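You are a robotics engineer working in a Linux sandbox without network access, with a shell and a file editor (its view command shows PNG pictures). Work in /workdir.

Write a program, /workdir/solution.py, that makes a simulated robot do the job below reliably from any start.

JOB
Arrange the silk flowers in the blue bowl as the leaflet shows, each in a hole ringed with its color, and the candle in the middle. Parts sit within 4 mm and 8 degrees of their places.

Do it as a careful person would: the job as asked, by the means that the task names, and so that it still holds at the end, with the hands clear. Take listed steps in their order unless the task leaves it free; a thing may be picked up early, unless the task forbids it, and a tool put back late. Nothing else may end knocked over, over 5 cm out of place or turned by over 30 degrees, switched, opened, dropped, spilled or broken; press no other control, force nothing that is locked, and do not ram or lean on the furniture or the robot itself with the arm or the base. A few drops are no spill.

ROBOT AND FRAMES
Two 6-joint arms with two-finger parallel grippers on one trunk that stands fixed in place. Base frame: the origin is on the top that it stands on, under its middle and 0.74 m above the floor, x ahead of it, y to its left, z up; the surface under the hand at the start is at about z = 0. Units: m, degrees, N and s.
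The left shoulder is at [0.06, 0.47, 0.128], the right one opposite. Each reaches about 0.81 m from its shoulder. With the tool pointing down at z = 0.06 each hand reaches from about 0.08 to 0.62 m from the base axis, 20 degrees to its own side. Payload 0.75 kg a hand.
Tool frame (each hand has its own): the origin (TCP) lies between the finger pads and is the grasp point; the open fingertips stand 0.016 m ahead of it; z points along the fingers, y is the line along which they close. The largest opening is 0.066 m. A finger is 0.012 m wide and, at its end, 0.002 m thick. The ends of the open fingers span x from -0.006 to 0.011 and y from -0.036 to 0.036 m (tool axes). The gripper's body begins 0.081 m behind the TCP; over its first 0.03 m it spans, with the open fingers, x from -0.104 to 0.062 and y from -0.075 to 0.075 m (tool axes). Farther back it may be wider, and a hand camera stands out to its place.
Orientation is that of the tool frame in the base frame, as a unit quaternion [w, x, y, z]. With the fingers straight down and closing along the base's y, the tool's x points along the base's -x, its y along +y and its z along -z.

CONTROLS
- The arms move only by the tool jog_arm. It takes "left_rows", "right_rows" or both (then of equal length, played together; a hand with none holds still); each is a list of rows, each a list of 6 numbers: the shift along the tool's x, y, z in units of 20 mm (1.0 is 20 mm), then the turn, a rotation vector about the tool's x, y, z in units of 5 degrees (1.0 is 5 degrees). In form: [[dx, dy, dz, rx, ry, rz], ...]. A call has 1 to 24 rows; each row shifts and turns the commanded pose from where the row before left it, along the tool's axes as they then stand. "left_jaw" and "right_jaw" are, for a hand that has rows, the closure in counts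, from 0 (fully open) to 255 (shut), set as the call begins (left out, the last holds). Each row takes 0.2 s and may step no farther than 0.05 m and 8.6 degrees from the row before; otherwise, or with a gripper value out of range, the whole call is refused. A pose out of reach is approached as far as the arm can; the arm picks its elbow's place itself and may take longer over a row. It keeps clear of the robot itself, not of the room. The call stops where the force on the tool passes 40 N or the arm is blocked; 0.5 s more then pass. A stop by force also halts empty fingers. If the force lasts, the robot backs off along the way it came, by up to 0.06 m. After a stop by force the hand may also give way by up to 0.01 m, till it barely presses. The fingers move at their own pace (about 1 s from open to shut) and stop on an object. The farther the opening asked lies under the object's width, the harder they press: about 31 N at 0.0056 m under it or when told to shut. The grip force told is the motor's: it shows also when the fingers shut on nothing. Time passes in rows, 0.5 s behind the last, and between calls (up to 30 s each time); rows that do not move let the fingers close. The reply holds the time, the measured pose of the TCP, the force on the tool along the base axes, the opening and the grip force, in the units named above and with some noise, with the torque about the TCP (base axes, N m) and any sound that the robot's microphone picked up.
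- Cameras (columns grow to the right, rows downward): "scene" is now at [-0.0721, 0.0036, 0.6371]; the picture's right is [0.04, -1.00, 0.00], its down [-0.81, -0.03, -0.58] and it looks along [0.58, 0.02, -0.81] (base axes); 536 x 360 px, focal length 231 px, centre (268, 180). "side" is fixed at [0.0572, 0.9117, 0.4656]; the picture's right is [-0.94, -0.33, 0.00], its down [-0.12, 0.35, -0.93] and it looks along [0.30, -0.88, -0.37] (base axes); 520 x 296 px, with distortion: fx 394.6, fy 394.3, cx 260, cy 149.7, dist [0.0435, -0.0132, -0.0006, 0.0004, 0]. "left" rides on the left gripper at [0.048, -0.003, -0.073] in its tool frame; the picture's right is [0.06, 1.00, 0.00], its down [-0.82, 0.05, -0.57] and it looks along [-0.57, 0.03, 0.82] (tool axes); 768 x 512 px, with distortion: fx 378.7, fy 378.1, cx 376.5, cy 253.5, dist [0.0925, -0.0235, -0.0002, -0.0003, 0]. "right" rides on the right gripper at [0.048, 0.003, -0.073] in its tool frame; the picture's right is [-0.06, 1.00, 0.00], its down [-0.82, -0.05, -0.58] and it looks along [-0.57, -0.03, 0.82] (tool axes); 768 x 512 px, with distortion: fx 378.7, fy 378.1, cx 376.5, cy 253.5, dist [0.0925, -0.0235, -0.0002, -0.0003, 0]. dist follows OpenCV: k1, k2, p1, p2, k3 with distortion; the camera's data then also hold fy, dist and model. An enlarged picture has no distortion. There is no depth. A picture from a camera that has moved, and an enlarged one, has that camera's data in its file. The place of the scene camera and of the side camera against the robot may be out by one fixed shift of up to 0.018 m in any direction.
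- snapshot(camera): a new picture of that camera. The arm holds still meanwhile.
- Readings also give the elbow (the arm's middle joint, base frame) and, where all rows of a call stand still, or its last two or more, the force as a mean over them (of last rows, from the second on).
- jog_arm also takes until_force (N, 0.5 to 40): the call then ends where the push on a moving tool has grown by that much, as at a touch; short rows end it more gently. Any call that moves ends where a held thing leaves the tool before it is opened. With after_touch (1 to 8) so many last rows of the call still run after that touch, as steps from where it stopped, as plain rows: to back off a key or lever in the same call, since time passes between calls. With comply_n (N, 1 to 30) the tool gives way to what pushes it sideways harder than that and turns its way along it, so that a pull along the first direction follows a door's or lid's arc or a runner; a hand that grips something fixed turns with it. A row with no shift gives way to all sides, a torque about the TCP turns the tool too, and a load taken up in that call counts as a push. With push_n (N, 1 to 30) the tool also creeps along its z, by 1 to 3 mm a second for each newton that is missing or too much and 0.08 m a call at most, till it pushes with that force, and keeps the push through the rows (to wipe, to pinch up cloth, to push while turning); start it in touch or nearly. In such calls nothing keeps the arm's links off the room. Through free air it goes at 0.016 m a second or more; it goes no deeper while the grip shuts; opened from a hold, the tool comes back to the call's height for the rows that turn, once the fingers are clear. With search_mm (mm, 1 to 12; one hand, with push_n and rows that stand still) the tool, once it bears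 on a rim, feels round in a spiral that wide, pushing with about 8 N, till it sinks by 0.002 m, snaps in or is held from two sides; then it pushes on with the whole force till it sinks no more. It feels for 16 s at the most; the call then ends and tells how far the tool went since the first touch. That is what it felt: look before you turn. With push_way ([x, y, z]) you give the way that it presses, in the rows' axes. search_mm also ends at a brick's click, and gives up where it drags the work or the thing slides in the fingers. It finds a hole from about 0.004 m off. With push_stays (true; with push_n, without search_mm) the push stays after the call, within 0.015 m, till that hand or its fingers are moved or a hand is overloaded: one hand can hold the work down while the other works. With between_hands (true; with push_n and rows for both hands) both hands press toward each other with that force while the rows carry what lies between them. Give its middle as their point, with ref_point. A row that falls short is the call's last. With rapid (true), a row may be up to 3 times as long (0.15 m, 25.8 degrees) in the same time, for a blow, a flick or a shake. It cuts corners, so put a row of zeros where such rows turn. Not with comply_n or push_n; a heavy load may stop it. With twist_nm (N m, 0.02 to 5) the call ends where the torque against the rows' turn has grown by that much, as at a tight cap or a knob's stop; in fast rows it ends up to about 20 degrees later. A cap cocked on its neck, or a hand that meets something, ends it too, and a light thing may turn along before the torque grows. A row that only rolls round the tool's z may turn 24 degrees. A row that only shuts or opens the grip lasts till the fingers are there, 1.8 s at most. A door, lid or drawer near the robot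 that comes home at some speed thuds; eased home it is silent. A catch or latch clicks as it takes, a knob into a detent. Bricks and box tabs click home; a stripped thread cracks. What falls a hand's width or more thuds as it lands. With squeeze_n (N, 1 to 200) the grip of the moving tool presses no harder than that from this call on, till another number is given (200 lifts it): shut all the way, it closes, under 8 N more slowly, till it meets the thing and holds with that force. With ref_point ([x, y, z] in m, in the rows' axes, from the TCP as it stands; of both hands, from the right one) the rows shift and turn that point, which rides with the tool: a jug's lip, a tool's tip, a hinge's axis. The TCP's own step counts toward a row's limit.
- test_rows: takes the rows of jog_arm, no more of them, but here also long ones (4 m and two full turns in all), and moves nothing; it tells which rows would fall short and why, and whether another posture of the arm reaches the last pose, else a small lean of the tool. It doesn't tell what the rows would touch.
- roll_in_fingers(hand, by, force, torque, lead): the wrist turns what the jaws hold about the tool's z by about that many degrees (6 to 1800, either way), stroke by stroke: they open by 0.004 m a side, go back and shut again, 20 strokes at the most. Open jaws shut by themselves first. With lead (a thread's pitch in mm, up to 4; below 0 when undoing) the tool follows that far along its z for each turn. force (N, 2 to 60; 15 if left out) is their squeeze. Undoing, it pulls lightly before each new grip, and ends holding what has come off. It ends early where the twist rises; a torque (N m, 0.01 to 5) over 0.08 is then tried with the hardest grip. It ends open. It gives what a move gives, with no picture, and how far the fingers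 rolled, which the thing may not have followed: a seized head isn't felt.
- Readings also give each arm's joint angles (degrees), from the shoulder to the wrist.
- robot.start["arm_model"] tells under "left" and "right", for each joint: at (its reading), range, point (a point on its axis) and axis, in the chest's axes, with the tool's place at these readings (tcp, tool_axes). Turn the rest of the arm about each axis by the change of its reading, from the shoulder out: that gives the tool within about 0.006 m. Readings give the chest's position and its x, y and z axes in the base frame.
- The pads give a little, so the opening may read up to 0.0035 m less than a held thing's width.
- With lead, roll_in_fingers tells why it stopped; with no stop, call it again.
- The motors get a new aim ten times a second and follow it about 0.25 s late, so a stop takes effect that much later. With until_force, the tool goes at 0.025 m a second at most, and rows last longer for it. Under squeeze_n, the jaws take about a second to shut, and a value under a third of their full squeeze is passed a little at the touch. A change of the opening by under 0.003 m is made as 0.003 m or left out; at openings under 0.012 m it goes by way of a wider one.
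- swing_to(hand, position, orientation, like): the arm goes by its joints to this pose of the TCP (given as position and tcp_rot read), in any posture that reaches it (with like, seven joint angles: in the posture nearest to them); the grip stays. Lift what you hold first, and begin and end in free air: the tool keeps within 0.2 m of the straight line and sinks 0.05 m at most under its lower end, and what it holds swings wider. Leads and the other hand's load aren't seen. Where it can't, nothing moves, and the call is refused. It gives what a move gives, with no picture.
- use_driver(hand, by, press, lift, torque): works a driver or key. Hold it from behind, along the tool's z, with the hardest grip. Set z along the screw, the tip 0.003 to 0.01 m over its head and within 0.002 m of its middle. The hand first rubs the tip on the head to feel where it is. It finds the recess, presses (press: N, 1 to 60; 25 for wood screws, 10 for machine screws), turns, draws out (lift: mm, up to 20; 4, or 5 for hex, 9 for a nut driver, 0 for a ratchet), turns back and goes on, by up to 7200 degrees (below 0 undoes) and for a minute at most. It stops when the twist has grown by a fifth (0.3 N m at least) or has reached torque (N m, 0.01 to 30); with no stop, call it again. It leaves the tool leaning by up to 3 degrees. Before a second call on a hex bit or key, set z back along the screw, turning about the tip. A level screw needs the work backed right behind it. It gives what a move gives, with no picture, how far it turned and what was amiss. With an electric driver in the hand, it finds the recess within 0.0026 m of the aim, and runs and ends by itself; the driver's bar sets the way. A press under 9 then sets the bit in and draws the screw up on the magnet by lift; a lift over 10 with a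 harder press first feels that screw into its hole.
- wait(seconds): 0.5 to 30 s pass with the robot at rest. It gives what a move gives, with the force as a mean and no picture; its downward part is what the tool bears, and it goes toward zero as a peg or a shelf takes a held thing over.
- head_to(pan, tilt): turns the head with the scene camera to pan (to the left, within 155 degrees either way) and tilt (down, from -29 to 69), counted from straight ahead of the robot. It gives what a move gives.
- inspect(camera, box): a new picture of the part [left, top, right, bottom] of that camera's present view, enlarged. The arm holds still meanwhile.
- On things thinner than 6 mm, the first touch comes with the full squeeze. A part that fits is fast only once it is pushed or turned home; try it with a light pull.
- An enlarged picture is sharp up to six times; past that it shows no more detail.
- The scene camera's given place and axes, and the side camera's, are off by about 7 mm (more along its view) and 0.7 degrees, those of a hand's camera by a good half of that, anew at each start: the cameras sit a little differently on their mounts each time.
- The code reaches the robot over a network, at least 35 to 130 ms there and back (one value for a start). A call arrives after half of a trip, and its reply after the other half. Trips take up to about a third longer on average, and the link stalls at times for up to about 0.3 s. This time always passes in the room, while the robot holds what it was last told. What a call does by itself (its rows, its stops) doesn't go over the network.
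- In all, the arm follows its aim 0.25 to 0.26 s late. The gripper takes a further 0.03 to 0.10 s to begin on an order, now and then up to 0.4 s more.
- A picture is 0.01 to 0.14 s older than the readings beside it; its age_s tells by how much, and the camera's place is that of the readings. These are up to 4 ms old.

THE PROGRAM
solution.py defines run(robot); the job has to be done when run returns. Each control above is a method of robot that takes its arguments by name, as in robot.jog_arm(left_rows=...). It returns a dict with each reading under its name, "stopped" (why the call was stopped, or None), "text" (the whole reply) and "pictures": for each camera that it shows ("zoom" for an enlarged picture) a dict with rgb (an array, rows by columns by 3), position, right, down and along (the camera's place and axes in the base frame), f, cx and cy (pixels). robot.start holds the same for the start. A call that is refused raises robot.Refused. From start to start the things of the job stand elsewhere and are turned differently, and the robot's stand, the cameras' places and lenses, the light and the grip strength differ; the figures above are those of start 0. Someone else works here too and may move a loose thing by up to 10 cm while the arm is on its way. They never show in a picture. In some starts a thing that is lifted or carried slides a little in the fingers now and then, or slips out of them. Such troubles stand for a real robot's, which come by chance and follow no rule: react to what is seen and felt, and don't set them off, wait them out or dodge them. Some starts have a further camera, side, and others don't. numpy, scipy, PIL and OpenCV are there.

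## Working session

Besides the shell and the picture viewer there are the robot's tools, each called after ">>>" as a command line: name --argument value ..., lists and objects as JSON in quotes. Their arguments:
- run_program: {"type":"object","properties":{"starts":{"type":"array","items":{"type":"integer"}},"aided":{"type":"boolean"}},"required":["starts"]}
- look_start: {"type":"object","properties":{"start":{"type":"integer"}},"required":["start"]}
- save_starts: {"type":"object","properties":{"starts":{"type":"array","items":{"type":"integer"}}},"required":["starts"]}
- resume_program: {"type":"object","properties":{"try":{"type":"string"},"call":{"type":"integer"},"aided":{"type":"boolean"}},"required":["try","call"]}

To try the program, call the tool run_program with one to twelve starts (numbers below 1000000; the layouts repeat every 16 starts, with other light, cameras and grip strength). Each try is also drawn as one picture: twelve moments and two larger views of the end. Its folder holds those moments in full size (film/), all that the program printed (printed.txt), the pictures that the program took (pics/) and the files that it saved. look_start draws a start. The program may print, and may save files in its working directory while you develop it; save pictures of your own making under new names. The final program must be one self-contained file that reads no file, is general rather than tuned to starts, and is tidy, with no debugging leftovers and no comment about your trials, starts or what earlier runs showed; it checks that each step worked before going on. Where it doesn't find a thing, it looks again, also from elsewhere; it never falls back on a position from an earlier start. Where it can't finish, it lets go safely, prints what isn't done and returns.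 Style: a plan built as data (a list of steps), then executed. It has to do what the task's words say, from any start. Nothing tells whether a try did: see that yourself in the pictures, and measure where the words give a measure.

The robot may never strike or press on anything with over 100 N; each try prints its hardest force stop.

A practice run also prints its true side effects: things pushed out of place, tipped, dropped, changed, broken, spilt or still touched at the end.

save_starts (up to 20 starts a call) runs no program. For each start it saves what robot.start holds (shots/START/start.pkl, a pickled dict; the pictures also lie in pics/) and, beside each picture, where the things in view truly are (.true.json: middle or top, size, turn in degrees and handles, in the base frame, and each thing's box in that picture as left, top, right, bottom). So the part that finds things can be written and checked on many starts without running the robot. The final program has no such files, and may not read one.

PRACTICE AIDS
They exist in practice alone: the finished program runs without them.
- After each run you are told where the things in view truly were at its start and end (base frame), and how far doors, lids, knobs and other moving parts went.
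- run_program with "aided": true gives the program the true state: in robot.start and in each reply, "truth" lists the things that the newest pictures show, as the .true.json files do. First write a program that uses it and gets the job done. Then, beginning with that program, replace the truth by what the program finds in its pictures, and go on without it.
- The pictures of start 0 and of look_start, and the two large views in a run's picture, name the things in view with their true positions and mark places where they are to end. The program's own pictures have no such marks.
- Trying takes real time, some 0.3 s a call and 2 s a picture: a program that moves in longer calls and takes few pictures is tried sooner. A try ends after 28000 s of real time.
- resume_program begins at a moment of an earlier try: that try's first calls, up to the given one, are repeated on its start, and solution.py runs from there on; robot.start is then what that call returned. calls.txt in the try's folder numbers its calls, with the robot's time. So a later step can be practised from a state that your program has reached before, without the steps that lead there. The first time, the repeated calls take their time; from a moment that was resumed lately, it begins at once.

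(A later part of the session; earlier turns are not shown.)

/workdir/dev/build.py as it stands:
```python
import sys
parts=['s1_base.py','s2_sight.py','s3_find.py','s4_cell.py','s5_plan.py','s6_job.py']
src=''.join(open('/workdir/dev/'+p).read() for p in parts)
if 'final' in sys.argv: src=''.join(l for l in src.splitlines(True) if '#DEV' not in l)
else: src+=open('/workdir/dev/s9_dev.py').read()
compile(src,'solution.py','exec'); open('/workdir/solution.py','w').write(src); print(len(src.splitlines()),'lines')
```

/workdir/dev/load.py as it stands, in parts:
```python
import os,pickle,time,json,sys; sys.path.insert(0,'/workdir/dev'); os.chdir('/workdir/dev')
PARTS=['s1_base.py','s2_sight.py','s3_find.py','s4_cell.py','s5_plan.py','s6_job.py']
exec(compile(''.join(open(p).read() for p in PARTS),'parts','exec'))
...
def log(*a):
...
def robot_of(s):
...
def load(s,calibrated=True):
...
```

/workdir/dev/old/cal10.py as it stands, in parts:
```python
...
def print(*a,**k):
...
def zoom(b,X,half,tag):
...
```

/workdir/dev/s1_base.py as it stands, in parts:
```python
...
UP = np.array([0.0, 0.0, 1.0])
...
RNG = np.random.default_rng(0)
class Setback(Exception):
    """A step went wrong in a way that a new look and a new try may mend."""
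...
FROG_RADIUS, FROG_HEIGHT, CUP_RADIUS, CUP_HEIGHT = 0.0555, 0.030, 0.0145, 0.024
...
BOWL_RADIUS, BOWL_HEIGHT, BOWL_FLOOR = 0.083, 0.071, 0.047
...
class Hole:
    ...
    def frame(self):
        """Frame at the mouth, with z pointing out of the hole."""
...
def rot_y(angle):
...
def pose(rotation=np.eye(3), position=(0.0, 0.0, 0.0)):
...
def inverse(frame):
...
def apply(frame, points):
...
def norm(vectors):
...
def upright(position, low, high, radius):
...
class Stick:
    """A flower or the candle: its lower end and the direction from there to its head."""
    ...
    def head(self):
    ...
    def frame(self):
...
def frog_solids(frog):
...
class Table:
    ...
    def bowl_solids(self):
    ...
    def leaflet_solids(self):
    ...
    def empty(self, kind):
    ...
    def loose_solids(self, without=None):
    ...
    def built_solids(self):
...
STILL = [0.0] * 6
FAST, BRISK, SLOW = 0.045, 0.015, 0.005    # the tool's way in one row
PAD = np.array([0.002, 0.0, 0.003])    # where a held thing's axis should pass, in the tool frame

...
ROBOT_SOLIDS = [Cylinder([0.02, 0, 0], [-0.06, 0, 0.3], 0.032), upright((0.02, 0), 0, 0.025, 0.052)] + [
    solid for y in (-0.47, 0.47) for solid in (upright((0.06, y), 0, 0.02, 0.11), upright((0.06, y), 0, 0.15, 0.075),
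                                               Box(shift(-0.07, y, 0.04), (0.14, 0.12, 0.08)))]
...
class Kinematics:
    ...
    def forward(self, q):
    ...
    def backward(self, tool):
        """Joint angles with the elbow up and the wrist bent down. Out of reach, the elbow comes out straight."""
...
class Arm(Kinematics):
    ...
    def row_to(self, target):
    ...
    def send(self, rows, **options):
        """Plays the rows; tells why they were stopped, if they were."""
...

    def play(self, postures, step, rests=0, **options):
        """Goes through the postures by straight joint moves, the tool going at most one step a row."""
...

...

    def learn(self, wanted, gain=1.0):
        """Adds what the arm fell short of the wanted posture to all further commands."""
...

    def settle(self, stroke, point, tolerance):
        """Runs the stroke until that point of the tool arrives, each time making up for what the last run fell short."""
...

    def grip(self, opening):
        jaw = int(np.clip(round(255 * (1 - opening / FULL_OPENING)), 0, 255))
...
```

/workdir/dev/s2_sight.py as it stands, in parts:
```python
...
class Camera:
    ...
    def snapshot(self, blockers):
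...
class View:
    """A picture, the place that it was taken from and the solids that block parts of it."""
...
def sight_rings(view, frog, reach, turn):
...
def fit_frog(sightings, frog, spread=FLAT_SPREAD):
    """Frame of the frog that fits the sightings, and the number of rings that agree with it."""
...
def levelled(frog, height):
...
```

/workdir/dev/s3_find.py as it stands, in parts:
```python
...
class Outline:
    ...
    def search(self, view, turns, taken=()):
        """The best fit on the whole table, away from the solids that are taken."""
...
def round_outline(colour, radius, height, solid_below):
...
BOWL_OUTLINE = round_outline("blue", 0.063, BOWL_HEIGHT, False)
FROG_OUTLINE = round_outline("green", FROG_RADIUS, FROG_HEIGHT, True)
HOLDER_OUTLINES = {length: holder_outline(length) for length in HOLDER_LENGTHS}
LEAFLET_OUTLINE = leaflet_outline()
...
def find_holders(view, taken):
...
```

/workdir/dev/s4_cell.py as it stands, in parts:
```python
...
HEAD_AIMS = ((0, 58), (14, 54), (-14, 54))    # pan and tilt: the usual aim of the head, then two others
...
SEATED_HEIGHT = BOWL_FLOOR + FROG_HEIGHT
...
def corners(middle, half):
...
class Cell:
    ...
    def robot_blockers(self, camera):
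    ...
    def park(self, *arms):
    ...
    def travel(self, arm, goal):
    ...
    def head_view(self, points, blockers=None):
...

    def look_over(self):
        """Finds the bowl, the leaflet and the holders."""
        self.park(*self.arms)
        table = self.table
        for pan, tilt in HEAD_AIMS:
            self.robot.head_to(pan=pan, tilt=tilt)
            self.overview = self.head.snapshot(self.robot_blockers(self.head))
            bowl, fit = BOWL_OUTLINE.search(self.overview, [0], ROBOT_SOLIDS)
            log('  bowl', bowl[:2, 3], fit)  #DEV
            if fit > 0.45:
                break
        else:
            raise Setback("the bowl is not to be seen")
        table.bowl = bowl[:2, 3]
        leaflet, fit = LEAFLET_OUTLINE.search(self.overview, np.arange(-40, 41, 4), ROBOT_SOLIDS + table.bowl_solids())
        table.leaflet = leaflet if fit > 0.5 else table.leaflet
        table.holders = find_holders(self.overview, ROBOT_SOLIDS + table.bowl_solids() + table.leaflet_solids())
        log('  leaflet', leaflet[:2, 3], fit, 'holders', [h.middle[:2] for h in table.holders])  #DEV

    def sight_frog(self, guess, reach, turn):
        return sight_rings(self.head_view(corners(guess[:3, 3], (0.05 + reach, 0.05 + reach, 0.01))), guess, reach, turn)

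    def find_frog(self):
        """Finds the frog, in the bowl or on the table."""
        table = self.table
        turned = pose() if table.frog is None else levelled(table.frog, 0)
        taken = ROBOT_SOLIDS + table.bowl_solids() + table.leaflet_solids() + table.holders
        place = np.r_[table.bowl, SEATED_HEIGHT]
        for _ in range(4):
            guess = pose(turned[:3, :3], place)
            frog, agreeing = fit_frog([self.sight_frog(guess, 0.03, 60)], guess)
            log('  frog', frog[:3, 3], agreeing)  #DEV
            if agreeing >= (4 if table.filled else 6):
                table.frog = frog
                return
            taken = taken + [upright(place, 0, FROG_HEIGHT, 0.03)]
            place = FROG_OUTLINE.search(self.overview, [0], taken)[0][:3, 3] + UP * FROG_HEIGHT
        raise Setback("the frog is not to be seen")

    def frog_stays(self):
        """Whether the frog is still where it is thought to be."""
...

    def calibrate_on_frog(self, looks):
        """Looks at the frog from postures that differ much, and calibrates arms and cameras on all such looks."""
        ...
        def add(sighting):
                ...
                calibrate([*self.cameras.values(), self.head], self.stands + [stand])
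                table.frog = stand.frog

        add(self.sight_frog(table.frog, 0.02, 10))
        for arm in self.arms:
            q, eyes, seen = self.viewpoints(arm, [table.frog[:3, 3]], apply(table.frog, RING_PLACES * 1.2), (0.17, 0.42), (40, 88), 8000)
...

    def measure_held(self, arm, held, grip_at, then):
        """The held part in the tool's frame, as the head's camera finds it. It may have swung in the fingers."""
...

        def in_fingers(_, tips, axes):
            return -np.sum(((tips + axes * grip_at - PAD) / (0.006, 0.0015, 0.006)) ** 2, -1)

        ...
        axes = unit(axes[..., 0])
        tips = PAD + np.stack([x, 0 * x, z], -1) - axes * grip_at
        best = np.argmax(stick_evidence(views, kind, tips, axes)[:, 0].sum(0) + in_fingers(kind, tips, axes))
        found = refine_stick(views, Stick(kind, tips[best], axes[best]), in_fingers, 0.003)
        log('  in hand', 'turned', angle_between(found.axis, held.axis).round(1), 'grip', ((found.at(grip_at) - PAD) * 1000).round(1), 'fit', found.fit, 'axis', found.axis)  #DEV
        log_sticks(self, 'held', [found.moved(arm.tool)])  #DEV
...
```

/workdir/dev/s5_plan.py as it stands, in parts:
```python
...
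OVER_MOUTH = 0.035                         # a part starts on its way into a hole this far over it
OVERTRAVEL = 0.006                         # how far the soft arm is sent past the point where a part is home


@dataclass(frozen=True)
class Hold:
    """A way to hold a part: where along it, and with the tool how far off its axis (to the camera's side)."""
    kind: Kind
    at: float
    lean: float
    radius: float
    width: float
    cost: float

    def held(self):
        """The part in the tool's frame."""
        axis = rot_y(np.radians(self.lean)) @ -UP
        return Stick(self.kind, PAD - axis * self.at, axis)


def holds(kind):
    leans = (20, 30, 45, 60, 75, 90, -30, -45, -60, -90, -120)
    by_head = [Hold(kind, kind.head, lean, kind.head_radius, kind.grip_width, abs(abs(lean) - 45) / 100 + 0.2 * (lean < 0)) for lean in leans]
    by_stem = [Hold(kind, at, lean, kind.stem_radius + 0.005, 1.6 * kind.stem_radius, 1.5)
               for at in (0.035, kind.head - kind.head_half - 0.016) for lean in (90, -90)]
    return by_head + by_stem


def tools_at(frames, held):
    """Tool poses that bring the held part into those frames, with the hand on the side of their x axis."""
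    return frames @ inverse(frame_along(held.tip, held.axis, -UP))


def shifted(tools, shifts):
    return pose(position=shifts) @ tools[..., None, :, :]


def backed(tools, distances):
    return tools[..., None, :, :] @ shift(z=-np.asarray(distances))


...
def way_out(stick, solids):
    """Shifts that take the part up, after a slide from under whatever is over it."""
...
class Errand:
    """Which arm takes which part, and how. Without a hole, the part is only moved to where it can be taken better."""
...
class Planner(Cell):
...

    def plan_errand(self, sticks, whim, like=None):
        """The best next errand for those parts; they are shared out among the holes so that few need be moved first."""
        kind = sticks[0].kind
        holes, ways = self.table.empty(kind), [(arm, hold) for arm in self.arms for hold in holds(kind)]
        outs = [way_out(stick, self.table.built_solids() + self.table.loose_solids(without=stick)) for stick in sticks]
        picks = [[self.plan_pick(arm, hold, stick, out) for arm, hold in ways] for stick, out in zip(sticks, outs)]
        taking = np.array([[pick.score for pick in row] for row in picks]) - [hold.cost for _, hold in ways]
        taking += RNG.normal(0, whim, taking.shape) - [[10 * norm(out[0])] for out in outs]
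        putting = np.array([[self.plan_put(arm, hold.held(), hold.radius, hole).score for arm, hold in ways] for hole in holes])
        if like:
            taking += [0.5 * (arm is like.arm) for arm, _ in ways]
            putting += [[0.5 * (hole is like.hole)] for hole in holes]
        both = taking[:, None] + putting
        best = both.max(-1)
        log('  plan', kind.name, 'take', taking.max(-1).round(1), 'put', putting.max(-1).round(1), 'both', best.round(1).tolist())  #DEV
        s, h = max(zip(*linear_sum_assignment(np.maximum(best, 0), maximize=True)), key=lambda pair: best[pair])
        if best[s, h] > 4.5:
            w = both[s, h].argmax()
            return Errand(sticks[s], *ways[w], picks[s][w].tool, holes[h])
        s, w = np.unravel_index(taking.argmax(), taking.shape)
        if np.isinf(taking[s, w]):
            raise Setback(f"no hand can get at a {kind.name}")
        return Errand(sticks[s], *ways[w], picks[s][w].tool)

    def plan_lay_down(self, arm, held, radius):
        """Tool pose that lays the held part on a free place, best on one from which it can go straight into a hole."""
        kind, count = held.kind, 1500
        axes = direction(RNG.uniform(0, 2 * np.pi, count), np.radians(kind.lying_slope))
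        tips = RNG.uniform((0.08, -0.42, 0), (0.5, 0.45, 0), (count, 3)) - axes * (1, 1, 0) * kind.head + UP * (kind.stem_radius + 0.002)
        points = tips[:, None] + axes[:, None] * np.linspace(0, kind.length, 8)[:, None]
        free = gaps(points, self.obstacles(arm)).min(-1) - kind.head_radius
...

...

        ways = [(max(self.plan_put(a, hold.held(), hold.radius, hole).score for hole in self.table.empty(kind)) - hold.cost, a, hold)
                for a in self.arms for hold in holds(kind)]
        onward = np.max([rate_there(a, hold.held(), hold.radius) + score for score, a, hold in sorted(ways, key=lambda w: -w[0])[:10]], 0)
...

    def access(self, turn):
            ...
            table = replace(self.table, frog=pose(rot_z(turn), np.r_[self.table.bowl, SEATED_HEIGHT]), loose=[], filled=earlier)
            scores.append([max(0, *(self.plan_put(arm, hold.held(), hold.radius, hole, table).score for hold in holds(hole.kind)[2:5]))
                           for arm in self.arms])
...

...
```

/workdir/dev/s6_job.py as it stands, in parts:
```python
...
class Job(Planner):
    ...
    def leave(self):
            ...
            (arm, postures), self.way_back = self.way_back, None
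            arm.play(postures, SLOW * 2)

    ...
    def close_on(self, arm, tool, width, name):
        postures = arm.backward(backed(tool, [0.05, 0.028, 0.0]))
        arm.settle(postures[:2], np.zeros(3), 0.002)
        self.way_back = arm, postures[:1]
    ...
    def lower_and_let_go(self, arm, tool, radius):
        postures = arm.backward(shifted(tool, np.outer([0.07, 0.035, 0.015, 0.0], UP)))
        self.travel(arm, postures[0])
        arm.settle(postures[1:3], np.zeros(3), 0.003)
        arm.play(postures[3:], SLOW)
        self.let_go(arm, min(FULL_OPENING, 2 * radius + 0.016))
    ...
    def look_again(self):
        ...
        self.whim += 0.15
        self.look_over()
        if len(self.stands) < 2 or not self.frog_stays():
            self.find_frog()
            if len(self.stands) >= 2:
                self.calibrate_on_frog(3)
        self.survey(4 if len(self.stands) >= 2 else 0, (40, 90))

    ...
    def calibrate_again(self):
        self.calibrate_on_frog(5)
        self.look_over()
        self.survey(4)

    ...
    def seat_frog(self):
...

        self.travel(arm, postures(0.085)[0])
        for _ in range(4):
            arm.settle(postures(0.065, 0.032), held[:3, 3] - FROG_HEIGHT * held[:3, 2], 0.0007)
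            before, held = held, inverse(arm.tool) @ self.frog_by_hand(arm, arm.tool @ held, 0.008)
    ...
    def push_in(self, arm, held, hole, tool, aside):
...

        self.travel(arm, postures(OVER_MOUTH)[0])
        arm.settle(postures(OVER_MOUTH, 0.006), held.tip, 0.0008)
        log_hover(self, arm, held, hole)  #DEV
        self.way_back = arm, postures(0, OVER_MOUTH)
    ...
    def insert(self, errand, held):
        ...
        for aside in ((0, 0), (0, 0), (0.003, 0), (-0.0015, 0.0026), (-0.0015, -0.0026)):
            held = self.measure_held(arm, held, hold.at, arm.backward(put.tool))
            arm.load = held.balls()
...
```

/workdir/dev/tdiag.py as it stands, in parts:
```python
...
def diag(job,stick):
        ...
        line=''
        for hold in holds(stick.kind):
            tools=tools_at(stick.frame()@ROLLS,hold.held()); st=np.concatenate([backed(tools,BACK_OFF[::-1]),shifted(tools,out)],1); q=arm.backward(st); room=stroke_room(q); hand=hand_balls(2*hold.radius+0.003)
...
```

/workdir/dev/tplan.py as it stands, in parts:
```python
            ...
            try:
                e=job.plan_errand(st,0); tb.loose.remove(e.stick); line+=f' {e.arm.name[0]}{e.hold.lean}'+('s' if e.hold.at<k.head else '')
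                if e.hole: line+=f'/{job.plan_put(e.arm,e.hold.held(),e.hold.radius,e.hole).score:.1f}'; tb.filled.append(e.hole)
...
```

```bash
cd /workdir/dev; python - <<'E'
s=open('s5_plan.py').read()
a=s.index('@dataclass(frozen=True)\nclass Hold'); b=s.index('def tools_at')
s=s[:a]+'''@dataclass(frozen=True)
class Hold:
    """A way to hold a part."""
    kind: Kind
    at: float        # where along the part
    lean: float      # angle between the tool and the part's axis; above zero the stem points to the camera's side
    ahead: float     # how much nearer to the fingertips than usual
    radius: float
    width: float     # opening that should be read
    cost: float

    @property
    def point(self):
        return PAD + self.ahead * UP

    def held(self):
        """The part in the tool's frame."""
        axis = rot_y(np.radians(self.lean)) @ -UP
        return Stick(self.kind, self.point - axis * self.at, axis)


def head_holds(kind):
    """Holds with which a part can be put into its hole."""
    return [Hold(kind, kind.head, lean, ahead, kind.head_radius, kind.grip_width, abs(abs(lean) - 45) / 100 + 0.2 * (lean < 0) + 80 * ahead)
            for ahead in (0.0, 0.005) for lean in (45, 60, 75, 90, 30, 20, -30, -45, -60, -75, -90)]


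def other_holds(kind):
    """Holds that only serve to move a part."""
    neck = kind.head - kind.head_half
    return [Hold(kind, kind.head, -120, 0.002, kind.head_radius, kind.grip_width, 0.7)] + [
        Hold(kind, at, lean, 0.007, kind.stem_radius + 0.003, 1.4 * kind.stem_radius, 0.6 + abs(abs(lean) - 90) / 100 + 5 * (neck - at))
        for at in np.arange(neck - 0.015, 0.015, -0.018) for lean in (90, -90, 65, -65, 115, -115) if abs(lean) == 90 or at < neck - 0.03]


'''+s[b:]
a=s.index('    def plan_errand'); b=s.index('    def plan_lay_down')
s=s[:a]+'''    def plan_errand(self, sticks, whim, like=None):
        """The best next errand for those parts; they are shared out among the holes so that few need be moved first."""
        kind, table = sticks[0].kind, self.table
        outs = [way_out(stick, table.built_solids() + table.loose_solids(without=stick)) for stick in sticks]

        def plan_picks(holds):
            ways = [(arm, hold) for arm in self.arms for hold in holds]
            picks = [[self.plan_pick(arm, hold, stick, out) for arm, hold in ways] for stick, out in zip(sticks, outs)]
            scores = np.array([[pick.score - 10 * norm(out[0]) for pick in row] for row, out in zip(picks, outs)])
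            scores += [0.5 * (arm is (like and like.arm)) - hold.cost for arm, hold in ways] + RNG.normal(0, whim, scores.shape)
            return ways, picks, scores

        ways, picks, taking = plan_picks(head_holds(kind))
        holes = table.empty(kind)
        putting = np.array([[self.plan_put(arm, hold.held(), hold.radius, hole).score + 0.5 * (hole is (like and like.hole))
                             for arm, hold in ways] for hole in holes])
        both = taking[:, None] + putting
        best = both.max(-1)
        log('  plan', kind.name, 'take', taking.max(-1).round(1), 'put', putting.max(-1).round(1), 'both', best.round(1).tolist())  #DEV
        s, h = max(zip(*linear_sum_assignment(np.maximum(best, 0), maximize=True)), key=lambda pair: best[pair])
        if best[s, h] > GOOD_ENOUGH:
            w = both[s, h].argmax()
            return Errand(sticks[s], *ways[w], picks[s][w].tool, holes[h])
        ways, picks, taking = plan_picks(head_holds(kind) + other_holds(kind))
        s, w = np.unravel_index(taking.argmax(), taking.shape)
        if np.isinf(taking[s, w]):
            raise Setback(f"no hand can get at a {kind.name}")
        return Errand(sticks[s], *ways[w], picks[s][w].tool)

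'''+s[b:]
s=s.replace("for a in self.arms for hold in holds(kind)]","for a in self.arms for hold in head_holds(kind)[:11]]")
s=s.replace("holds(hole.kind)[2:5]","head_holds(hole.kind)[:3]")
s=s.replace('''OVERTRAVEL =''','''GOOD_ENOUGH = 5.0                          # least score of a pick and a put together, of 8 at best
OVERTRAVEL =''')
open('s5_plan.py','w').write(s)
s=open('s4_cell.py').read()
s=s.replace("def measure_held(self, arm, held, grip_at, then):","def measure_held(self, arm, hold, held, then):")
s=s.replace("grip_at - PAD","hold.at - hold.point").replace("tips = PAD + np.stack([x, 0 * x, z], -1) - axes * grip_at","tips = hold.point + np.stack([x, 0 * x, z], -1) - axes * hold.at").replace("found.at(grip_at) - PAD","found.at(hold.at) - hold.point")
open('s4_cell.py','w').write(s)
s=open('s6_job.py').read()
s=s.replace("self.measure_held(arm, held, hold.at, ","self.measure_held(arm, hold, held, ")
open('s6_job.py','w').write(s)
E
sed -i 's/for hold in holds(stick.kind)/for hold in head_holds(stick.kind)[:11]+other_holds(stick.kind)/' tdiag.py
sed -i "s/('s' if e.hold.at<k.head else '')/('s' if e.hold.at<k.head else 'a' if e.hold.ahead else '')/" tplan.py
(python tplan.py 0 1 2 3 4 5 6 7 > /tmp/p0.txt 2>&1 &) ; python tplan.py 8 9 10 11 12 13 14 15 > /tmp/p1.txt 2>&1; sleep 12; cat /tmp/p0.txt /tmp/p1.txt
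```

```text
0 frog l 0 turn 105 (2s) |  l-45/4.0 l90/4.0 l-90s> l45/4.0 |  l60/4.0 r60/4.0 r60a/3.8 |  l-45/4.0 r75/4.0 r-120a> l45/4.0 |  l45/4.0 12s
1 frog l 0 turn 15 (2s) |  l45/4.0 l45/4.0 r60/4.0 |  r45/4.0 l-45/4.0 l-60/4.0 |  r60/4.0 r-75a/4.0 l-75/4.0 |  l45/4.0 9s
2 frog l 0 turn 15 (2s) |  l45/4.0 l45/4.0 r-75/4.0 |  r60/4.0 r-60/4.0 r90s> l45/4.0 |  r45a/4.0 r60a/4.0 r-120a> r45/4.0 |  l45/4.0 13s
3 frog l 0 turn 30 (3s) |  l45/4.0 r45/4.0 l45/4.0 |  r45/4.0 r60/4.0 r90> l45/4.0 |  r45/4.0 r75/4.0 l75/4.0 |  l45/4.0 12s
4 frog l 0 turn 15 (3s) |  l45/4.0 l75/4.0 r-45/4.0 |  r-60/4.0 r45a/4.0 l75a/3.5 |  r75/4.0 l-75a/4.0 r75/4.0 |  l45/4.0 10s
5 frog l 0 turn 0 (2s) |  r45/4.0 l90s> l45/4.0 |  l75/4.0 r60a/4.0 r60a/4.0 |  r60/4.0 r-75/4.0 l45a/4.0 |  l45/4.0 10s
6 frog l 0 turn 75 (3s) |  l60/4.0 r-75/4.0 l30/4.0 |  r45/3.6 r45a/4.0 r45a/4.0 |  r45/4.0 r90a/3.7 l-75/4.0 |  l45/4.0 10s
7 frog l 0 turn 15 (3s) |  l45/4.0 r-60/4.0 l60/4.0 |  r45/4.0 r45/4.0 l30/4.0 |  r45/4.0 r60/4.0 r45> l45/4.0 |  l45/4.0 12s
8 frog l 0 turn 0 (3s) |  l45/4.0 l45/4.0 r45/4.0 |  r45/3.6 l60/4.0 r-60/4.0 |  l60/4.0 r75a/4.0 l-90/3.1 |  l45/4.0 10s
9 frog l 0 turn 90 (3s) |  l75/4.0 r75/4.0 l30a/4.0 |  r-45/4.0 r75a/3.9 r-90s> l45/4.0 |  r60a/4.0 l-115s> l45/4.0 |  l45/4.0 11s
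10 frog l 15 turn 0 (2s) |  l45/4.0 r60/4.0 l75/4.0 |  r60/4.0 r45a/4.0 l45a/4.0 |  r60/4.0 r60/4.0 l-30/4.0 |  l45/4.0 9s
11 frog l 0 turn 15 (3s) |  l45/4.0 l60/4.0 l75a/4.0 |  r45/4.0 l60/4.0 r45a/4.0 |  r60/4.0 r60/4.0 r-90s> l60/4.0 |  l45/4.0 12s
12 frog l 15 turn 165 (2s) |  l60/4.0 r-60/4.0 l45/4.0 |  r45/4.0 r45/3.6 r-60/4.0 |  r45/4.0 r60/4.0 r-90s> r45/4.0 |  l45/4.0 12s
13 frog l 0 turn 105 (3s) |  l45/4.0 l45/4.0 r60/4.0 |  l45/4.0 l45/4.0 r-90s> r45/4.0 |  r60/4.0 r-75a/4.0 r-65s> l75/4.0 |  l45/4.0 14s
14 frog l 0 turn 105 (3s) |  l45/4.0 l45/4.0 r75a/4.0 |  r60/4.0 r90> r45/4.0 l-90s> l45/4.0 |  r60/4.0 l60/4.0 r75a/4.0 |  l45/4.0 13s
15 frog l 0 turn 0 (3s) |  r75/4.0 l60/4.0 l45/4.0 |  l-45/4.0 l60a/4.0 r60a/4.0 |  r60/4.0 r75/3.8 r75> l45/4.0 |  l45/4.0 11s
```

```bash
cd /workdir/dev; python build.py
```

```text
1862 lines
```

>>> run_program --starts '[1,10]' --aided true

```text
start 1: the program ran to its end; ended at 259 s after 151 calls; force stops 0; side effects: none; picture: runs/013_start1/film.png
truly, at the start (base frame, m): footed bowl middle [0.237, 0.162, 0.036], turned -18.0 degrees; flower frog middle [0.449, 0.133, 0.027], turned -56.0 degrees; white silk chrysanthemum middle [0.262, -0.283, 0.016], turned 180.0 degrees; red silk rose middle [0.114, -0.081, 0.013], turned -22.0 degrees; white silk chrysanthemum middle [0.326, 0.429, 0.016], turned 54.0 degrees; red silk rose middle [0.472, -0.041, 0.013], turned 45.0 degrees; white silk chrysanthemum middle [0.476, 0.279, 0.016], turned -108.0 degrees; red silk rose middle [0.51, -0.19, 0.013], turned -164.0 degrees; yellow silk tulip middle [0.158, 0.023, 0.011], turned -52.0 degrees; yellow silk tulip middle [0.14, -0.177, 0.011], turned -2.0 degrees; yellow silk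 tulip middle [0.294, -0.358, 0.01], turned -134.0 degrees; taper candle middle [0.418, 0.442, 0.102], turned -89.0 degrees; stem holder middle [0.232, -0.117, 0.018], turned -100.0 degrees; stem holder middle [0.407, -0.214, 0.018], turned -84.0 degrees; stem holder middle [0.418, 0.374, 0.018], turned -89.0 degrees; centerpiece leaflet middle [0.664, 0.026, 0.133], turned -91.0 degrees
truly, at the end (base frame, m): footed bowl middle [0.237, 0.162, 0.036], turned -18.0 degrees; flower frog middle [0.237, 0.162, 0.074], turned 16.0 degrees; white silk chrysanthemum middle [0.262, -0.283, 0.016], turned 180.0 degrees; red silk rose middle [0.114, -0.081, 0.013], turned -22.0 degrees; white silk chrysanthemum middle [0.326, 0.429, 0.016], turned 54.0 degrees; red silk rose middle [0.472, -0.041, 0.013], turned 45.0 degrees; white silk chrysanthemum middle [0.476, 0.279, 0.016], turned -108.0 degrees; red silk rose middle [0.51, -0.19, 0.013], turned -164.0 degrees; yellow silk tulip middle [0.158, 0.023, 0.011], turned -52.0 degrees; yellow silk tulip middle [0.14, -0.177, 0.011], turned -2.0 degrees; yellow silk tulip middle [0.294, -0.358, 0.01], turned -134.0 degrees; taper candle middle [0.418, 0.442, 0.102], turned -89.0 degrees; stem holder middle [0.418, 0.374, 0.018], turned -89.0 degrees
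calibrate on the frog in the bowl and find the flowers: the bowl is not to be seen
calibrate on the frog in the bowl and find the flowers: the bowl is not to be seen
calibrate on the frog in the bowl and find the flowers: the bowl is not to be seen
calibrate on the frog in the bowl and find the flowers: the bowl is not to be seen
calibrate on the frog in the bowl and find the flowers: the bowl is not to be seen
Not done: calibrate on the frog in the bowl and find the flowers; set white chrysanthemum 1; set white chrysanthemum 2; set white chrysanthemum 3; set red rose 1; set red rose 2; set red rose 3; set yellow tulip 1; set yellow tulip 2; set yellow tulip 3; set the candle; take the hands away

start 10: the program ran to its end; ended at 298 s after 162 calls; force stops 0; side effects: none; picture: runs/013_start10/film.png
truly, at the start (base frame, m): footed bowl middle [0.423, 0.072, 0.036], turned 13.0 degrees; flower frog middle [0.19, 0.105, 0.027], turned 63.0 degrees; white silk chrysanthemum middle [0.355, -0.45, 0.016], turned 36.0 degrees; red silk rose middle [0.522, -0.256, 0.013], turned -114.0 degrees; white silk chrysanthemum middle [0.241, 0.329, 0.016], turned -12.0 degrees; red silk rose middle [0.137, -0.027, 0.013], turned 62.0 degrees; white silk chrysanthemum middle [0.348, 0.279, 0.016], turned -101.0 degrees; red silk rose middle [0.277, -0.232, 0.032], turned 71.0 degrees; yellow silk tulip middle [0.188, -0.096, 0.011], turned 45.0 degrees; yellow silk tulip middle [0.466, -0.085, 0.011], turned -101.0 degrees; yellow silk tulip middle [0.474, -0.383, 0.011], turned 156.0 degrees; taper candle middle [0.443, 0.417, 0.102], turned -91.0 degrees; stem holder middle [0.324, -0.258, 0.018], turned -94.0 degrees; stem holder middle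 [0.434, -0.265, 0.018], turned -94.0 degrees; stem holder middle [0.442, 0.349, 0.018], turned -91.0 degrees; centerpiece leaflet middle [0.677, 0.121, 0.133], turned -91.0 degrees
truly, at the end (base frame, m): footed bowl middle [0.423, 0.072, 0.036], turned 13.0 degrees; flower frog middle [0.423, 0.071, 0.074], turned -120.0 degrees; white silk chrysanthemum middle [0.355, -0.45, 0.016], turned 36.0 degrees; red silk rose middle [0.522, -0.256, 0.013], turned -114.0 degrees; white silk chrysanthemum middle [0.241, 0.329, 0.016], turned -12.0 degrees; red silk rose middle [0.137, -0.027, 0.013], turned 62.0 degrees; white silk chrysanthemum middle [0.348, 0.279, 0.016], turned -101.0 degrees; red silk rose middle [0.277, -0.232, 0.032], turned 71.0 degrees; yellow silk tulip middle [0.188, -0.096, 0.011], turned 45.0 degrees; yellow silk tulip middle [0.466, -0.085, 0.011], turned -101.0 degrees; yellow silk tulip middle [0.474, -0.383, 0.011], turned 156.0 degrees; taper candle middle [0.443, 0.417, 0.102], turned -91.0 degrees
calibrate on the frog in the bowl and find the flowers: the bowl is not to be seen
calibrate on the frog in the bowl and find the flowers: the bowl is not to be seen
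calibrate on the frog in the bowl and find the flowers: the bowl is not to be seen
calibrate on the frog in the bowl and find the flowers: the bowl is not to be seen
calibrate on the frog in the bowl and find the flowers: the bowl is not to be seen
Not done: calibrate on the frog in the bowl and find the flowers; set white chrysanthemum 1; set white chrysanthemum 2; set white chrysanthemum 3; set red rose 1; set red rose 2; set red rose 3; set yellow tulip 1; set yellow tulip 2; set yellow tulip 3; set the candle; take the hands away
```

```bash
cd /workdir/runs; cut -c1-420 013_start1/dev.txt | grep -v "path" | head -60; ls 013_start1/pics | tail -12
```

```text
[0] STEP look over the table 0
[6]   bowl [0.254  0.1652] 0.8160831378056452
[6]   leaflet [0.5838 0.0317] 0.9998868306477865 holders [array([ 0.2486, -0.1128]), array([ 0.4201, -0.2071]), array([0.4337, 0.376 ])]
[7]   frog [0.254  0.1652 0.077 ] 0
[8]   frog [0.4635 0.1356 0.0297] 8
[14]    survey chrys mid [ 0.277 -0.279  0.014] axis [-0.97  0.    0.22] fit [0.82 0.75 0.95] score 54
[14]    survey chrys mid [0.347 0.437 0.014] axis [0.57 0.8  0.2 ] fit [0.92 0.5  0.9 ] score 46
[14]    survey chrys mid [0.495 0.281 0.014] axis [-0.28 -0.93  0.23] fit [0.79 0.85 0.88] score 34
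[14]    survey rose mid [ 0.506 -0.207  0.043] axis [ 0.63 -0.56 -0.54] fit [0.94 0.   0.96] score 44
[14]    survey rose mid [ 0.128 -0.073  0.025] axis [ 0.62  0.77 -0.14] fit [0.95 0.93 1.  ] score 41
[14]    survey rose mid [ 0.486 -0.035  0.013] axis [-0.56  0.81  0.16] fit [0.91 0.93 1.  ] score 31
[14]    survey tulip mid [ 0.157 -0.175  0.01 ] axis [-0.05 -1.    0.08] fit [0.94 0.79 1.  ] score 52
[14]    survey tulip mid [ 0.313 -0.357  0.026] axis [ 0.69 -0.71 -0.15] fit [0.75 0.9  0.99] score 43
[14]    survey tulip mid [0.174 0.025 0.01 ] axis [-0.8  -0.6   0.09] fit [0.92 0.86 0.98] score 30
[14]    survey candl mid [0.442 0.453 0.102] axis [-0.   -0.01  1.  ] fit [0.87 0.   0.98] score 18
[14] STEP calibrate on the frog 0
[45]   calibrated [('s', 8, np.float64(0.05)), ('l', 7, np.float64(0.14)), ('l', 8, np.float64(0.26)), ('l', 7, np.float64(0.38)), ('l', 7, np.float64(0.25)), ('l', 8, np.float64(0.22)), ('l', 6, np.float64(0.54)), ('r', 6, np.float64(0.13)), ('r', 7, np.float64(0.09)), ('r', 7, np.float64(0.15)), ('r', 6, np.float64(0.08)), ('r', 8, np.float64(0.1)), ('r', 7, np.float64(0.13))] [0.4521 0.1295 0.0298] [[1.4, 0.6, -0.
[46]   frog stays [0.1 0.1 0.  0.1 0.1 0.  0.  0.1]
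[48]   bowl [0.2407 0.1617] 0.8548419903486202
[48]   leaflet [0.5716 0.0236] 0.9979820251464844 holders [array([ 0.234 , -0.1186]), array([ 0.4053, -0.2157]), array([0.4244, 0.3721])]
[48] STEP put the frog into the bowl 0
[48]   frog plan [11.7 11.7 11.7 10.8 10.6 11.3 11.3 11.5] 19.219694805710514 left [ 0.  0. -1.] 14.999999999999998
[52]   recess [0.2398 0.1615 0.07  ] 0.9098551
[55]   frog by hand 7 [-0.5 -0.5 -0.6] 0.1
[57]    settle 0 1.0
[58]   at grasp [ 0.1  0.5 -1. ] [ 0.3 -0.8  1. ]
[59]   grip 0.0266 0.0274
[63]    settle 0 3.5
[64]    settle 1 1.9
[65]    settle 2 0.8
[66]   frog by hand 5 [-0.1 -0.1  0.3] 1.2
[67]   frog down [ 0.9 -1.5  1.2] [-2.4  3.1 15.3]
[70]   frog by hand 7 [ 0.6 -1.3  0.9] 0.2
[71] STEP calibrate on the frog in the bowl and find the flowers 0
[100]   calibrated [('s', 8, np.float64(0.03)), ('l', 8, np.float64(0.13)), ('l', 7, np.float64(0.08)), ('l', 7, np.float64(0.14)), ('l', 8, np.float64(0.24)), ('l', 8, np.float64(0.2)), ('r', 7, np.float64(0.14)), ('r', 7, np.float64(0.13)), ('r', 7, np.float64(0.06)), ('r', 8, np.float64(0.08)), ('r', 5, np.float64(0.26))] [0.2407 0.1602 0.0779] [[1.4, 0.4, -0.7, -2.3, -1.0, -1.5], [-0.4, -0.3, 0.2, -0.5, 1.0, -2.4
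[101]   frog stays [0.1 0.  0.1 0.1 0.  0.1 0.  0. ]
[103]   bowl [0.241  0.1645] -0.007699431899266364
[105]   bowl [0.2009 0.1736] -0.3574015544011042
[107]   bowl [0.2402 0.1651] 0.07427605298849252
[107] SETBACK the bowl is not to be seen
[107] STEP calibrate on the frog in the bowl and find the flowers 1
[113]   bowl [0.24   0.1619] 0.03322330804971548
[115]   bowl [0.2435 0.1659] 0.003956919297193869
[117]   bowl [0.2398 0.1622] 0.07587069120162572
[117] SETBACK the bowl is not to be seen
[117] STEP calibrate on the frog in the bowl and find the flowers 2
[123]   bowl [0.2415 0.1629] -0.07882971030015211
[125]   bowl [0.2434 0.1663] 0.019313624271979697
[127]   bowl [0.2397 0.1641] 0.07851404257309742
[127] SETBACK the bowl is not to be seen
[127] STEP calibrate on the frog in the bowl and find the flowers 3
[133]   bowl [0.2403 0.1629] -0.007747996311921339
[135]   bowl [0.2447 0.1665] 0.01650123642041133
[137]   bowl [0.2398 0.1653] 0.08765972577608548
[137] SETBACK the bowl is not to be seen
[137] STEP calibrate on the frog in the bowl and find the flowers 4
[143]   bowl [0.2398 0.1613] 0.013932207456001867
[145]   bowl [0.2402 0.1612] 0.007797808219224978
[147]   bowl [0.245  0.1719] 0.011638781199088462
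[147] SETBACK the bowl is not to be seen
158_scene.json
158_scene.png
160_scene.json
160_scene.png
162_scene.json
162_scene.png
168_scene.json
168_scene.png
170_scene.json
170_scene.png
172_scene.json
172_scene.png
```

```bash
cd /workdir/runs; cut -c1-420 013_start10/dev.txt | grep -v "path" | head -60; python - <<'E'
import cv2,glob,numpy as np
ims=[]
for s in (1,10):
    f=sorted(glob.glob(f'/workdir/runs/013_start{s}/pics/*scene.png')); z=sorted(glob.glob(f'/workdir/runs/013_start{s}/pics/*zoom.png'))
    ims.append(np.hstack([cv2.imread(f[-3]),cv2.imread(z[-1])]))
cv2.imwrite('/tmp/a.png',np.vstack(ims))
E
```

```text
[0] STEP look over the table 0
[6]   bowl [0.4139 0.0801] 0.8812684279221754
[6]   leaflet [0.5684 0.1319] 0.9578819274902344 holders [array([ 0.3149, -0.2458]), array([ 0.4228, -0.2519]), array([0.427 , 0.3556])]
[7]   frog [0.4139 0.0801 0.077 ] 0
[8]   frog [0.1801 0.1103 0.0295] 9
[14]    survey chrys mid [0.337 0.286 0.013] axis [-0.21 -0.95  0.24] fit [0.91 0.89 0.93] score 76
[14]    survey chrys mid [ 0.35  -0.439  0.014] axis [0.83 0.53 0.18] fit [0.92 0.83 0.98] score 46
[14]    survey chrys mid [0.232 0.335 0.014] axis [ 0.96 -0.2   0.18] fit [0.86 0.79 1.  ] score 38
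[14]    survey rose mid [ 0.272 -0.226  0.028] axis [ 0.91 -0.    0.41] fit [0.95 0.92 1.  ] score 62
[14]    survey rose mid [ 0.519 -0.247  0.013] axis [ 0.83 -0.53  0.16] fit [0.88 0.   0.9 ] score 29
[14]    survey rose mid [ 0.13  -0.023  0.013] axis [ 0.95 -0.26  0.16] fit [0.96 0.   1.  ] score 28
[14]    survey tulip mid [ 0.182 -0.091  0.011] axis [ 0.71 -0.7   0.08] fit [0.86 0.79 1.  ] score 46
[14]    survey tulip mid [ 0.452 -0.075  0.01 ] axis [-0.98  0.18  0.09] fit [0.9  0.93 1.  ] score 42
[14]    survey tulip mid [ 0.465 -0.369  0.01 ] axis [0.39 0.91 0.1 ] fit [0.97 0.98 0.97] score 29
[14]    survey candl mid [0.439 0.432 0.102] axis [-0.   -0.02  1.  ] fit [0.94 0.   0.97] score 19
[14] STEP calibrate on the frog 0
[46]   calibrated [('s', 9, np.float64(0.05)), ('l', 4, np.float64(0.09)), ('l', 6, np.float64(0.07)), ('l', 6, np.float64(0.07)), ('l', 7, np.float64(0.07)), ('l', 7, np.float64(0.09)), ('l', 8, np.float64(0.08)), ('r', 7, np.float64(0.1)), ('r', 8, np.float64(0.12)), ('r', 9, np.float64(0.08)), ('r', 6, np.float64(0.07)), ('r', 7, np.float64(0.15))] [0.1884 0.1034 0.03  ] [[-0.6, -0.1, -0.4, 1.6, 1.5, -1.1], [-0.1,
[47]   frog stays [0.1 0.  0.1 0.1 0.  0.  0.2 0.1 0. ]
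[49]   bowl [0.4254 0.072 ] 0.8667632249685433
[49]   leaflet [0.5818 0.1233] 0.9640230032113882 holders [array([ 0.3236, -0.2571]), array([0.4402, 0.3501]), array([ 0.4339, -0.2647])]
[49] STEP put the frog into the bowl 0
[49]   frog plan [11.7 11.5 10.2  8.7 10.4 10.6 11.3 11.7] 18.658259387069737 left [-0.1664 -0.1983 -0.9659] 119.99999999999999
[53]   recess [0.4209 0.0716 0.0713] 0.9890516
[56]   frog by hand 7 [-0.4  0.  -0.7] 0.4
[58]    settle 0 5.5
[59]    settle 1 2.1
[60]   at grasp [-0.7 -0.7 -2.1] [-0.4 -0.2  0.9]
[61]   grip 0.0263 0.0274
[66]    settle 0 2.1
[67]    settle 1 2.7
[68]    settle 2 4.4
[69]    settle 3 3.1
[70]    settle 4 3.7
[71]    settle 5 0.9
[72]   frog by hand 5 [ 0.3  1.  -0.2] 0.5
[74]    settle 0 8.7
[75]    settle 1 2.8
[76]    settle 2 2.6
[77]    settle 3 2.5
[78]    settle 4 0.7
[79]   frog by hand 5 [ 0.1 -0.1 -0.1] 0.3
[80]   frog down [ 1.2 -0.9  2. ] [ 0.   0.2 -1.5]
[83]   frog by hand 8 [ 0.4 -1.   0.2] 0.1
[85] STEP calibrate on the frog in the bowl and find the flowers 0
[111]   calibrated [('s', 8, np.float64(0.02)), ('l', 7, np.float64(0.15)), ('l', 7, np.float64(0.1)), ('l', 8, np.float64(0.14)), ('l', 7, np.float64(0.11)), ('l', 7, np.float64(0.19)), ('r', 8, np.float64(0.15)), ('r', 7, np.float64(0.12)), ('r', 8, np.float64(0.12)), ('r', 7, np.float64(0.15)), ('r', 6, np.float64(0.08))] [0.4199 0.0694 0.0773] [[-0.4, 0.1, -0.4, 1.6, 1.6, -1.1], [-0.0, -0.2, -0.2, -0.6, 1.8, -2.2
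[112]   frog stays [0.1 0.  0.  0.  0.  0.  0.1 0.1]
[114]   bowl [0.4817 0.0746] -0.36952917392437273
[116]   bowl [0.4857 0.0891] -0.38417287361927516
[118]   bowl [0.4025 0.0678] -0.31480248157794655
[118] SETBACK the bowl is not to be seen
[118] STEP calibrate on the frog in the bowl and find the flowers 1
[124]   bowl [0.4202 0.0707] -0.09344142216902512
[126]   bowl [0.4853 0.0915] -0.4061643893902118
[128]   bowl [0.3837 0.0662] -0.3414307190821721
[128] SETBACK the bowl is not to be seen
[128] STEP calibrate on the frog in the bowl and find the flowers 2
[134]   bowl [0.4858 0.0859] -0.3939436337886712
[136]   bowl [0.4199 0.0716] -0.18480528623629838
[138]   bowl [0.486  0.0433] -0.3565405270992181
[138] SETBACK the bowl is not to be seen
```

View /tmp/a.png

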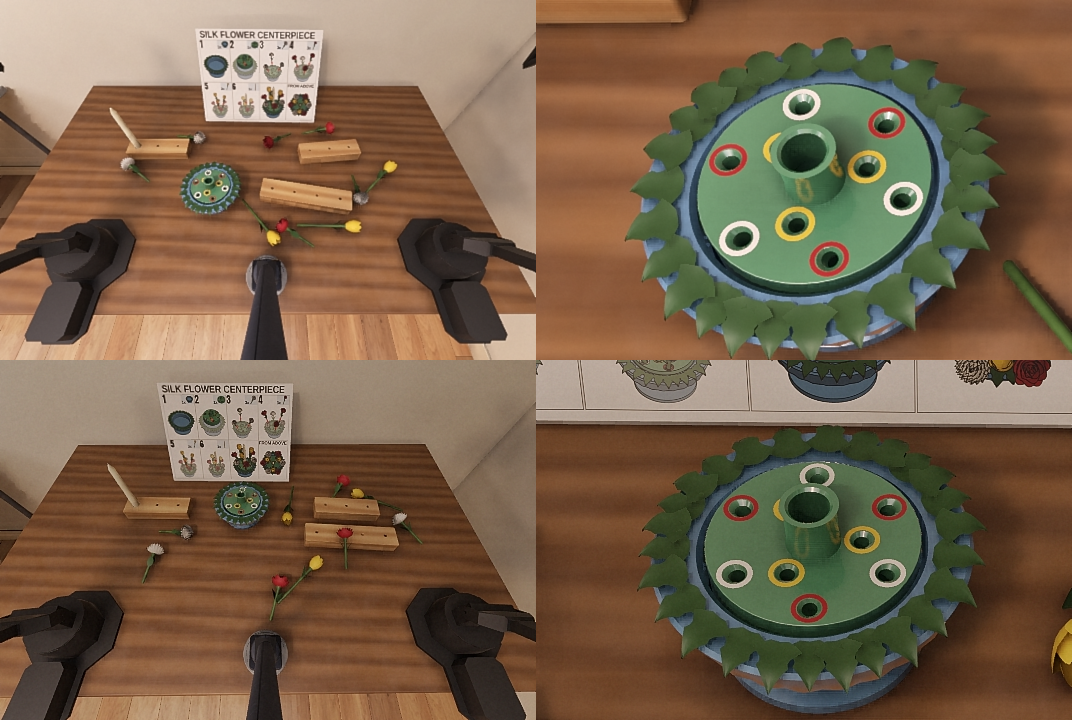

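```bash
cd /workdir/dev; python - <<'E'
s=open('s1_base.py').read()
a=s.index('    def settle'); b=s.index('    def grip(')
s=s[:a]+'''    def settle(self, start, goal, point, tolerance):
        """Goes from start to goal until that point of the tool arrives, each time making up for what it fell short.

        Every joint takes a run-up longer than its friction's dead band, so that it falls short by the same each time.
        """
        run_up = goal - np.sign(goal - start) * np.maximum(np.abs(goal - start), RUN_UP)
        for run in range(6):
            self.play([run_up], BRISK, rests=1, then=[goal])
            miss = norm(apply(self.tool, [point]) - apply(self.forward(goal), [point]))[0]
            log('   settle', run, round(miss * 1000, 1), np.degrees(self.q - goal).round(2), 'lag', np.degrees(self.lag).round(2), 'way', np.degrees(goal - start).round(1))  #DEV
            if miss < tolerance * (1 + 0.25 * run):
                return
            self.learn(goal, 1.0 if run < 2 else 0.6)
        if miss > 0.005:
            raise Setback(f"the {self.name} hand does not get to where it should")

'''+s[b:]
a=s.index('    def play('); b=s.index('    def learn(')
s=s[:a]+'''    def rows_through(self, postures, step, rests=0):
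        """Rows for straight joint moves through the postures, in which the tool goes at most one step."""
        rows, last = [], self.backward(self.command)
        for q in postures:
            q = q - self.offset + self.lag
            tools = self.forward(np.linspace(last, q, 13))
            moves = inverse(tools[:-1]) @ tools[1:]
            turn = np.degrees(Rotation.from_matrix(moves[:, :3, :3]).magnitude().max())
            count = int(12 * max(norm(moves[:, :3, 3]).max() / step, turn / min(8.0, step * 250))) + 1
            rows += [self.row_to(tool) for tool in self.forward(np.linspace(last, q, count + 1)[1:])] + [STILL] * rests
            last = q
        return rows

    def play(self, rows):
        stopped = self.send(rows + [STILL])
        if stopped:
            raise Setback(f"the {self.name} arm was stopped on its way ({stopped})")

    def move(self, postures, step, rests=0):
        self.play(self.rows_through(postures, step, rests))

'''+s[b:]
s=s.replace("self.play([run_up], BRISK, rests=1, then=[goal])","self.play(self.rows_through([run_up], BRISK, rests=1) + self.rows_through([goal], SLOW))")
s=s.replace('''PAD = np''','''RUN_UP = np.radians([1.4, 1.6, 1.6, 2.4, 2.0, 2.0])
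PAD = np''')
open('s1_base.py','w').write(s)

s=open('s3_find.py').read()
s=s.replace('''FROG_OUTLINE =''','''COLLAR_OUTLINE = round_outline("green", 0.078, BOWL_HEIGHT, False)
FROG_OUTLINE =''')
open('s3_find.py','w').write(s)

s=open('s4_cell.py').read()
a=s.index('    def look_over'); b=s.index('    def frog_stays')
s=s[:a]+'''    def look_over(self):
        """Finds the bowl with the frog in it or the two apart, then the leaflet and the holders."""
        self.park(*self.arms)
        table = self.table
        for pan, tilt in HEAD_AIMS:
            self.robot.head_to(pan=pan, tilt=tilt)
            self.overview = self.head.snapshot(self.robot_blockers(self.head))
            bowl, fit = BOWL_OUTLINE.search(self.overview, [0], ROBOT_SOLIDS)
            log('  bowl', bowl[:2, 3], fit)  #DEV
            frog = self.find_frog(FROG_OUTLINE, FROG_HEIGHT, [upright(bowl[:3, 3], 0, 0.1, BOWL_RADIUS)]) if fit > 0.5 else (
                self.find_frog(COLLAR_OUTLINE, SEATED_HEIGHT, []))
            if frog is not None:
                break
        else:
            raise Setback("the bowl and the frog are not both to be seen")
        table.frog, table.bowl = frog, (bowl if fit > 0.5 else frog)[:2, 3]
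        taken = ROBOT_SOLIDS + table.bowl_solids() + frog_solids(frog)
        leaflet, fit = LEAFLET_OUTLINE.search(self.overview, np.arange(-40, 41, 4), taken)
        table.leaflet = leaflet if fit > 0.5 else table.leaflet
        table.holders = find_holders(self.overview, taken + table.leaflet_solids())
        log('  leaflet', leaflet[:2, 3], fit, 'holders', [h.middle[:2] for h in table.holders])  #DEV

    def sight_frog(self, guess, reach, turn):
        return sight_rings(self.head_view(corners(guess[:3, 3], (0.05 + reach, 0.05 + reach, 0.01))), guess, reach, turn)

    def find_frog(self, outline, height, taken):
        """The frog's frame, if its rings show at that height over one of the places where the outline fits best."""
        turned = pose() if self.table.frog is None else levelled(self.table.frog, 0)
        for _ in range(3):
            place = outline.search(self.overview, [0], ROBOT_SOLIDS + taken)[0][:3, 3]
            guess = pose(turned[:3, :3], place + UP * height)
            frog, agreeing = fit_frog([self.sight_frog(guess, 0.03, 60)], guess)
            log('  frog', place, frog[:3, 3], agreeing)  #DEV
            if agreeing >= (4 if self.table.filled else 6):
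                return frog
            taken = taken + [upright(place, 0, 0.1, 0.01)]
        return None

'''+s[b:]
s=s.replace('''                table.frog = stand.frog

''','''                table.frog = stand.frog
                table.bowl = stand.frog[:2, 3] if stand.height == SEATED_HEIGHT else table.bowl

''')
open('s4_cell.py','w').write(s)

s=open('s6_job.py').read()
s=s.replace("arm.play(postures, SLOW * 2)","arm.send(arm.rows_through(postures, SLOW * 2))")
s=s.replace("arm.play(postures[3:], SLOW)","arm.move(postures[3:], SLOW)")
s=s.replace("arm.settle(postures[:2], np.zeros(3), 0.002)","arm.settle(*postures[:2], np.zeros(3), 0.002)")
s=s.replace("arm.settle(postures[1:3], np.zeros(3), 0.003)","arm.settle(*postures[1:3], np.zeros(3), 0.003)")
s=s.replace("np.outer([0.07, 0.035, 0.015, 0.0], UP)","np.outer([0.07, 0.05, 0.022, 0.0], UP)")
s=s.replace("arm.settle(postures(0.065, 0.032),","arm.settle(*postures(0.07, 0.034),")
s=s.replace("arm.settle(postures(OVER_MOUTH, 0.006),","arm.settle(*postures(OVER_MOUTH, 0.006),")
s=s.replace('''        self.look_over()
        if len(self.stands) < 2 or not self.frog_stays():
            self.find_frog()
            if len(self.stands) >= 2:
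                self.calibrate_on_frog(3)
''','''        before = self.table.frog
        self.look_over()
        if len(self.stands) >= 2:
            if norm((self.table.frog - before)[:2]).max() < 0.01 and norm((self.table.frog - before)[:2, 3]) < 0.001:
                self.table.frog = before
            else:
                self.calibrate_on_frog(3)
''')
s=s.replace('''        self.look_over()
        self.find_frog()
''','''        self.look_over()
''')
s=s.replace('''        self.calibrate_on_frog(5)
        self.look_over()
''','''        self.calibrate_on_frog(5)
''')
s=s.replace('''        self.travel(arm, postures(0.085)[0])
''','''        self.travel(arm, postures(0.085)[0])
        arm.learn(postures(0.085)[0])
''')
s=s.replace('''        self.travel(arm, postures(OVER_MOUTH)[0])
''','''        self.travel(arm, postures(OVER_MOUTH)[0])
        arm.learn(postures(OVER_MOUTH)[0])
''')
s=s.replace('''        self.travel(arm, postures[0])
''','''        self.travel(arm, postures[0])
        arm.learn(postures[0])
''')
open('s6_job.py','w').write(s)
E
python build.py; cat > /tmp/t.py <<'E'
exec(open('/workdir/dev/load.py').read())
import glob
for s,tr in ((1,(0.237,0.162)),(10,(0.423,0.072))):
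    r=robot_of(s); cam=Camera(r,'scene')
    for f in sorted(glob.glob(f'/workdir/runs/013_start{s}/pics/*scene.png'))[-3:]:
        p=json.load(open(f[:-3]+'json')); p['rgb']=cv2.imread(f)[...,::-1]; v=View(cam,p,ROBOT_SOLIDS)
        fr,fit=COLLAR_OUTLINE.search(v,[0],ROBOT_SOLIDS); print(s,(fr[:2,3]-tr)*1000,fit)
E
python /tmp/t.py
```

```text
1871 lines
1 [18.3  2.9] 0.7378974327674278
1 [18.7  4.5] 0.7283260883429111
1 [18.8  0.7] 0.7790492131159855
10 [-7.1  8.5] 0.8561579997722918
10 [-9.5  7.7] 0.884563984015049
10 [-5.   7.7] 0.8909303102737817
```

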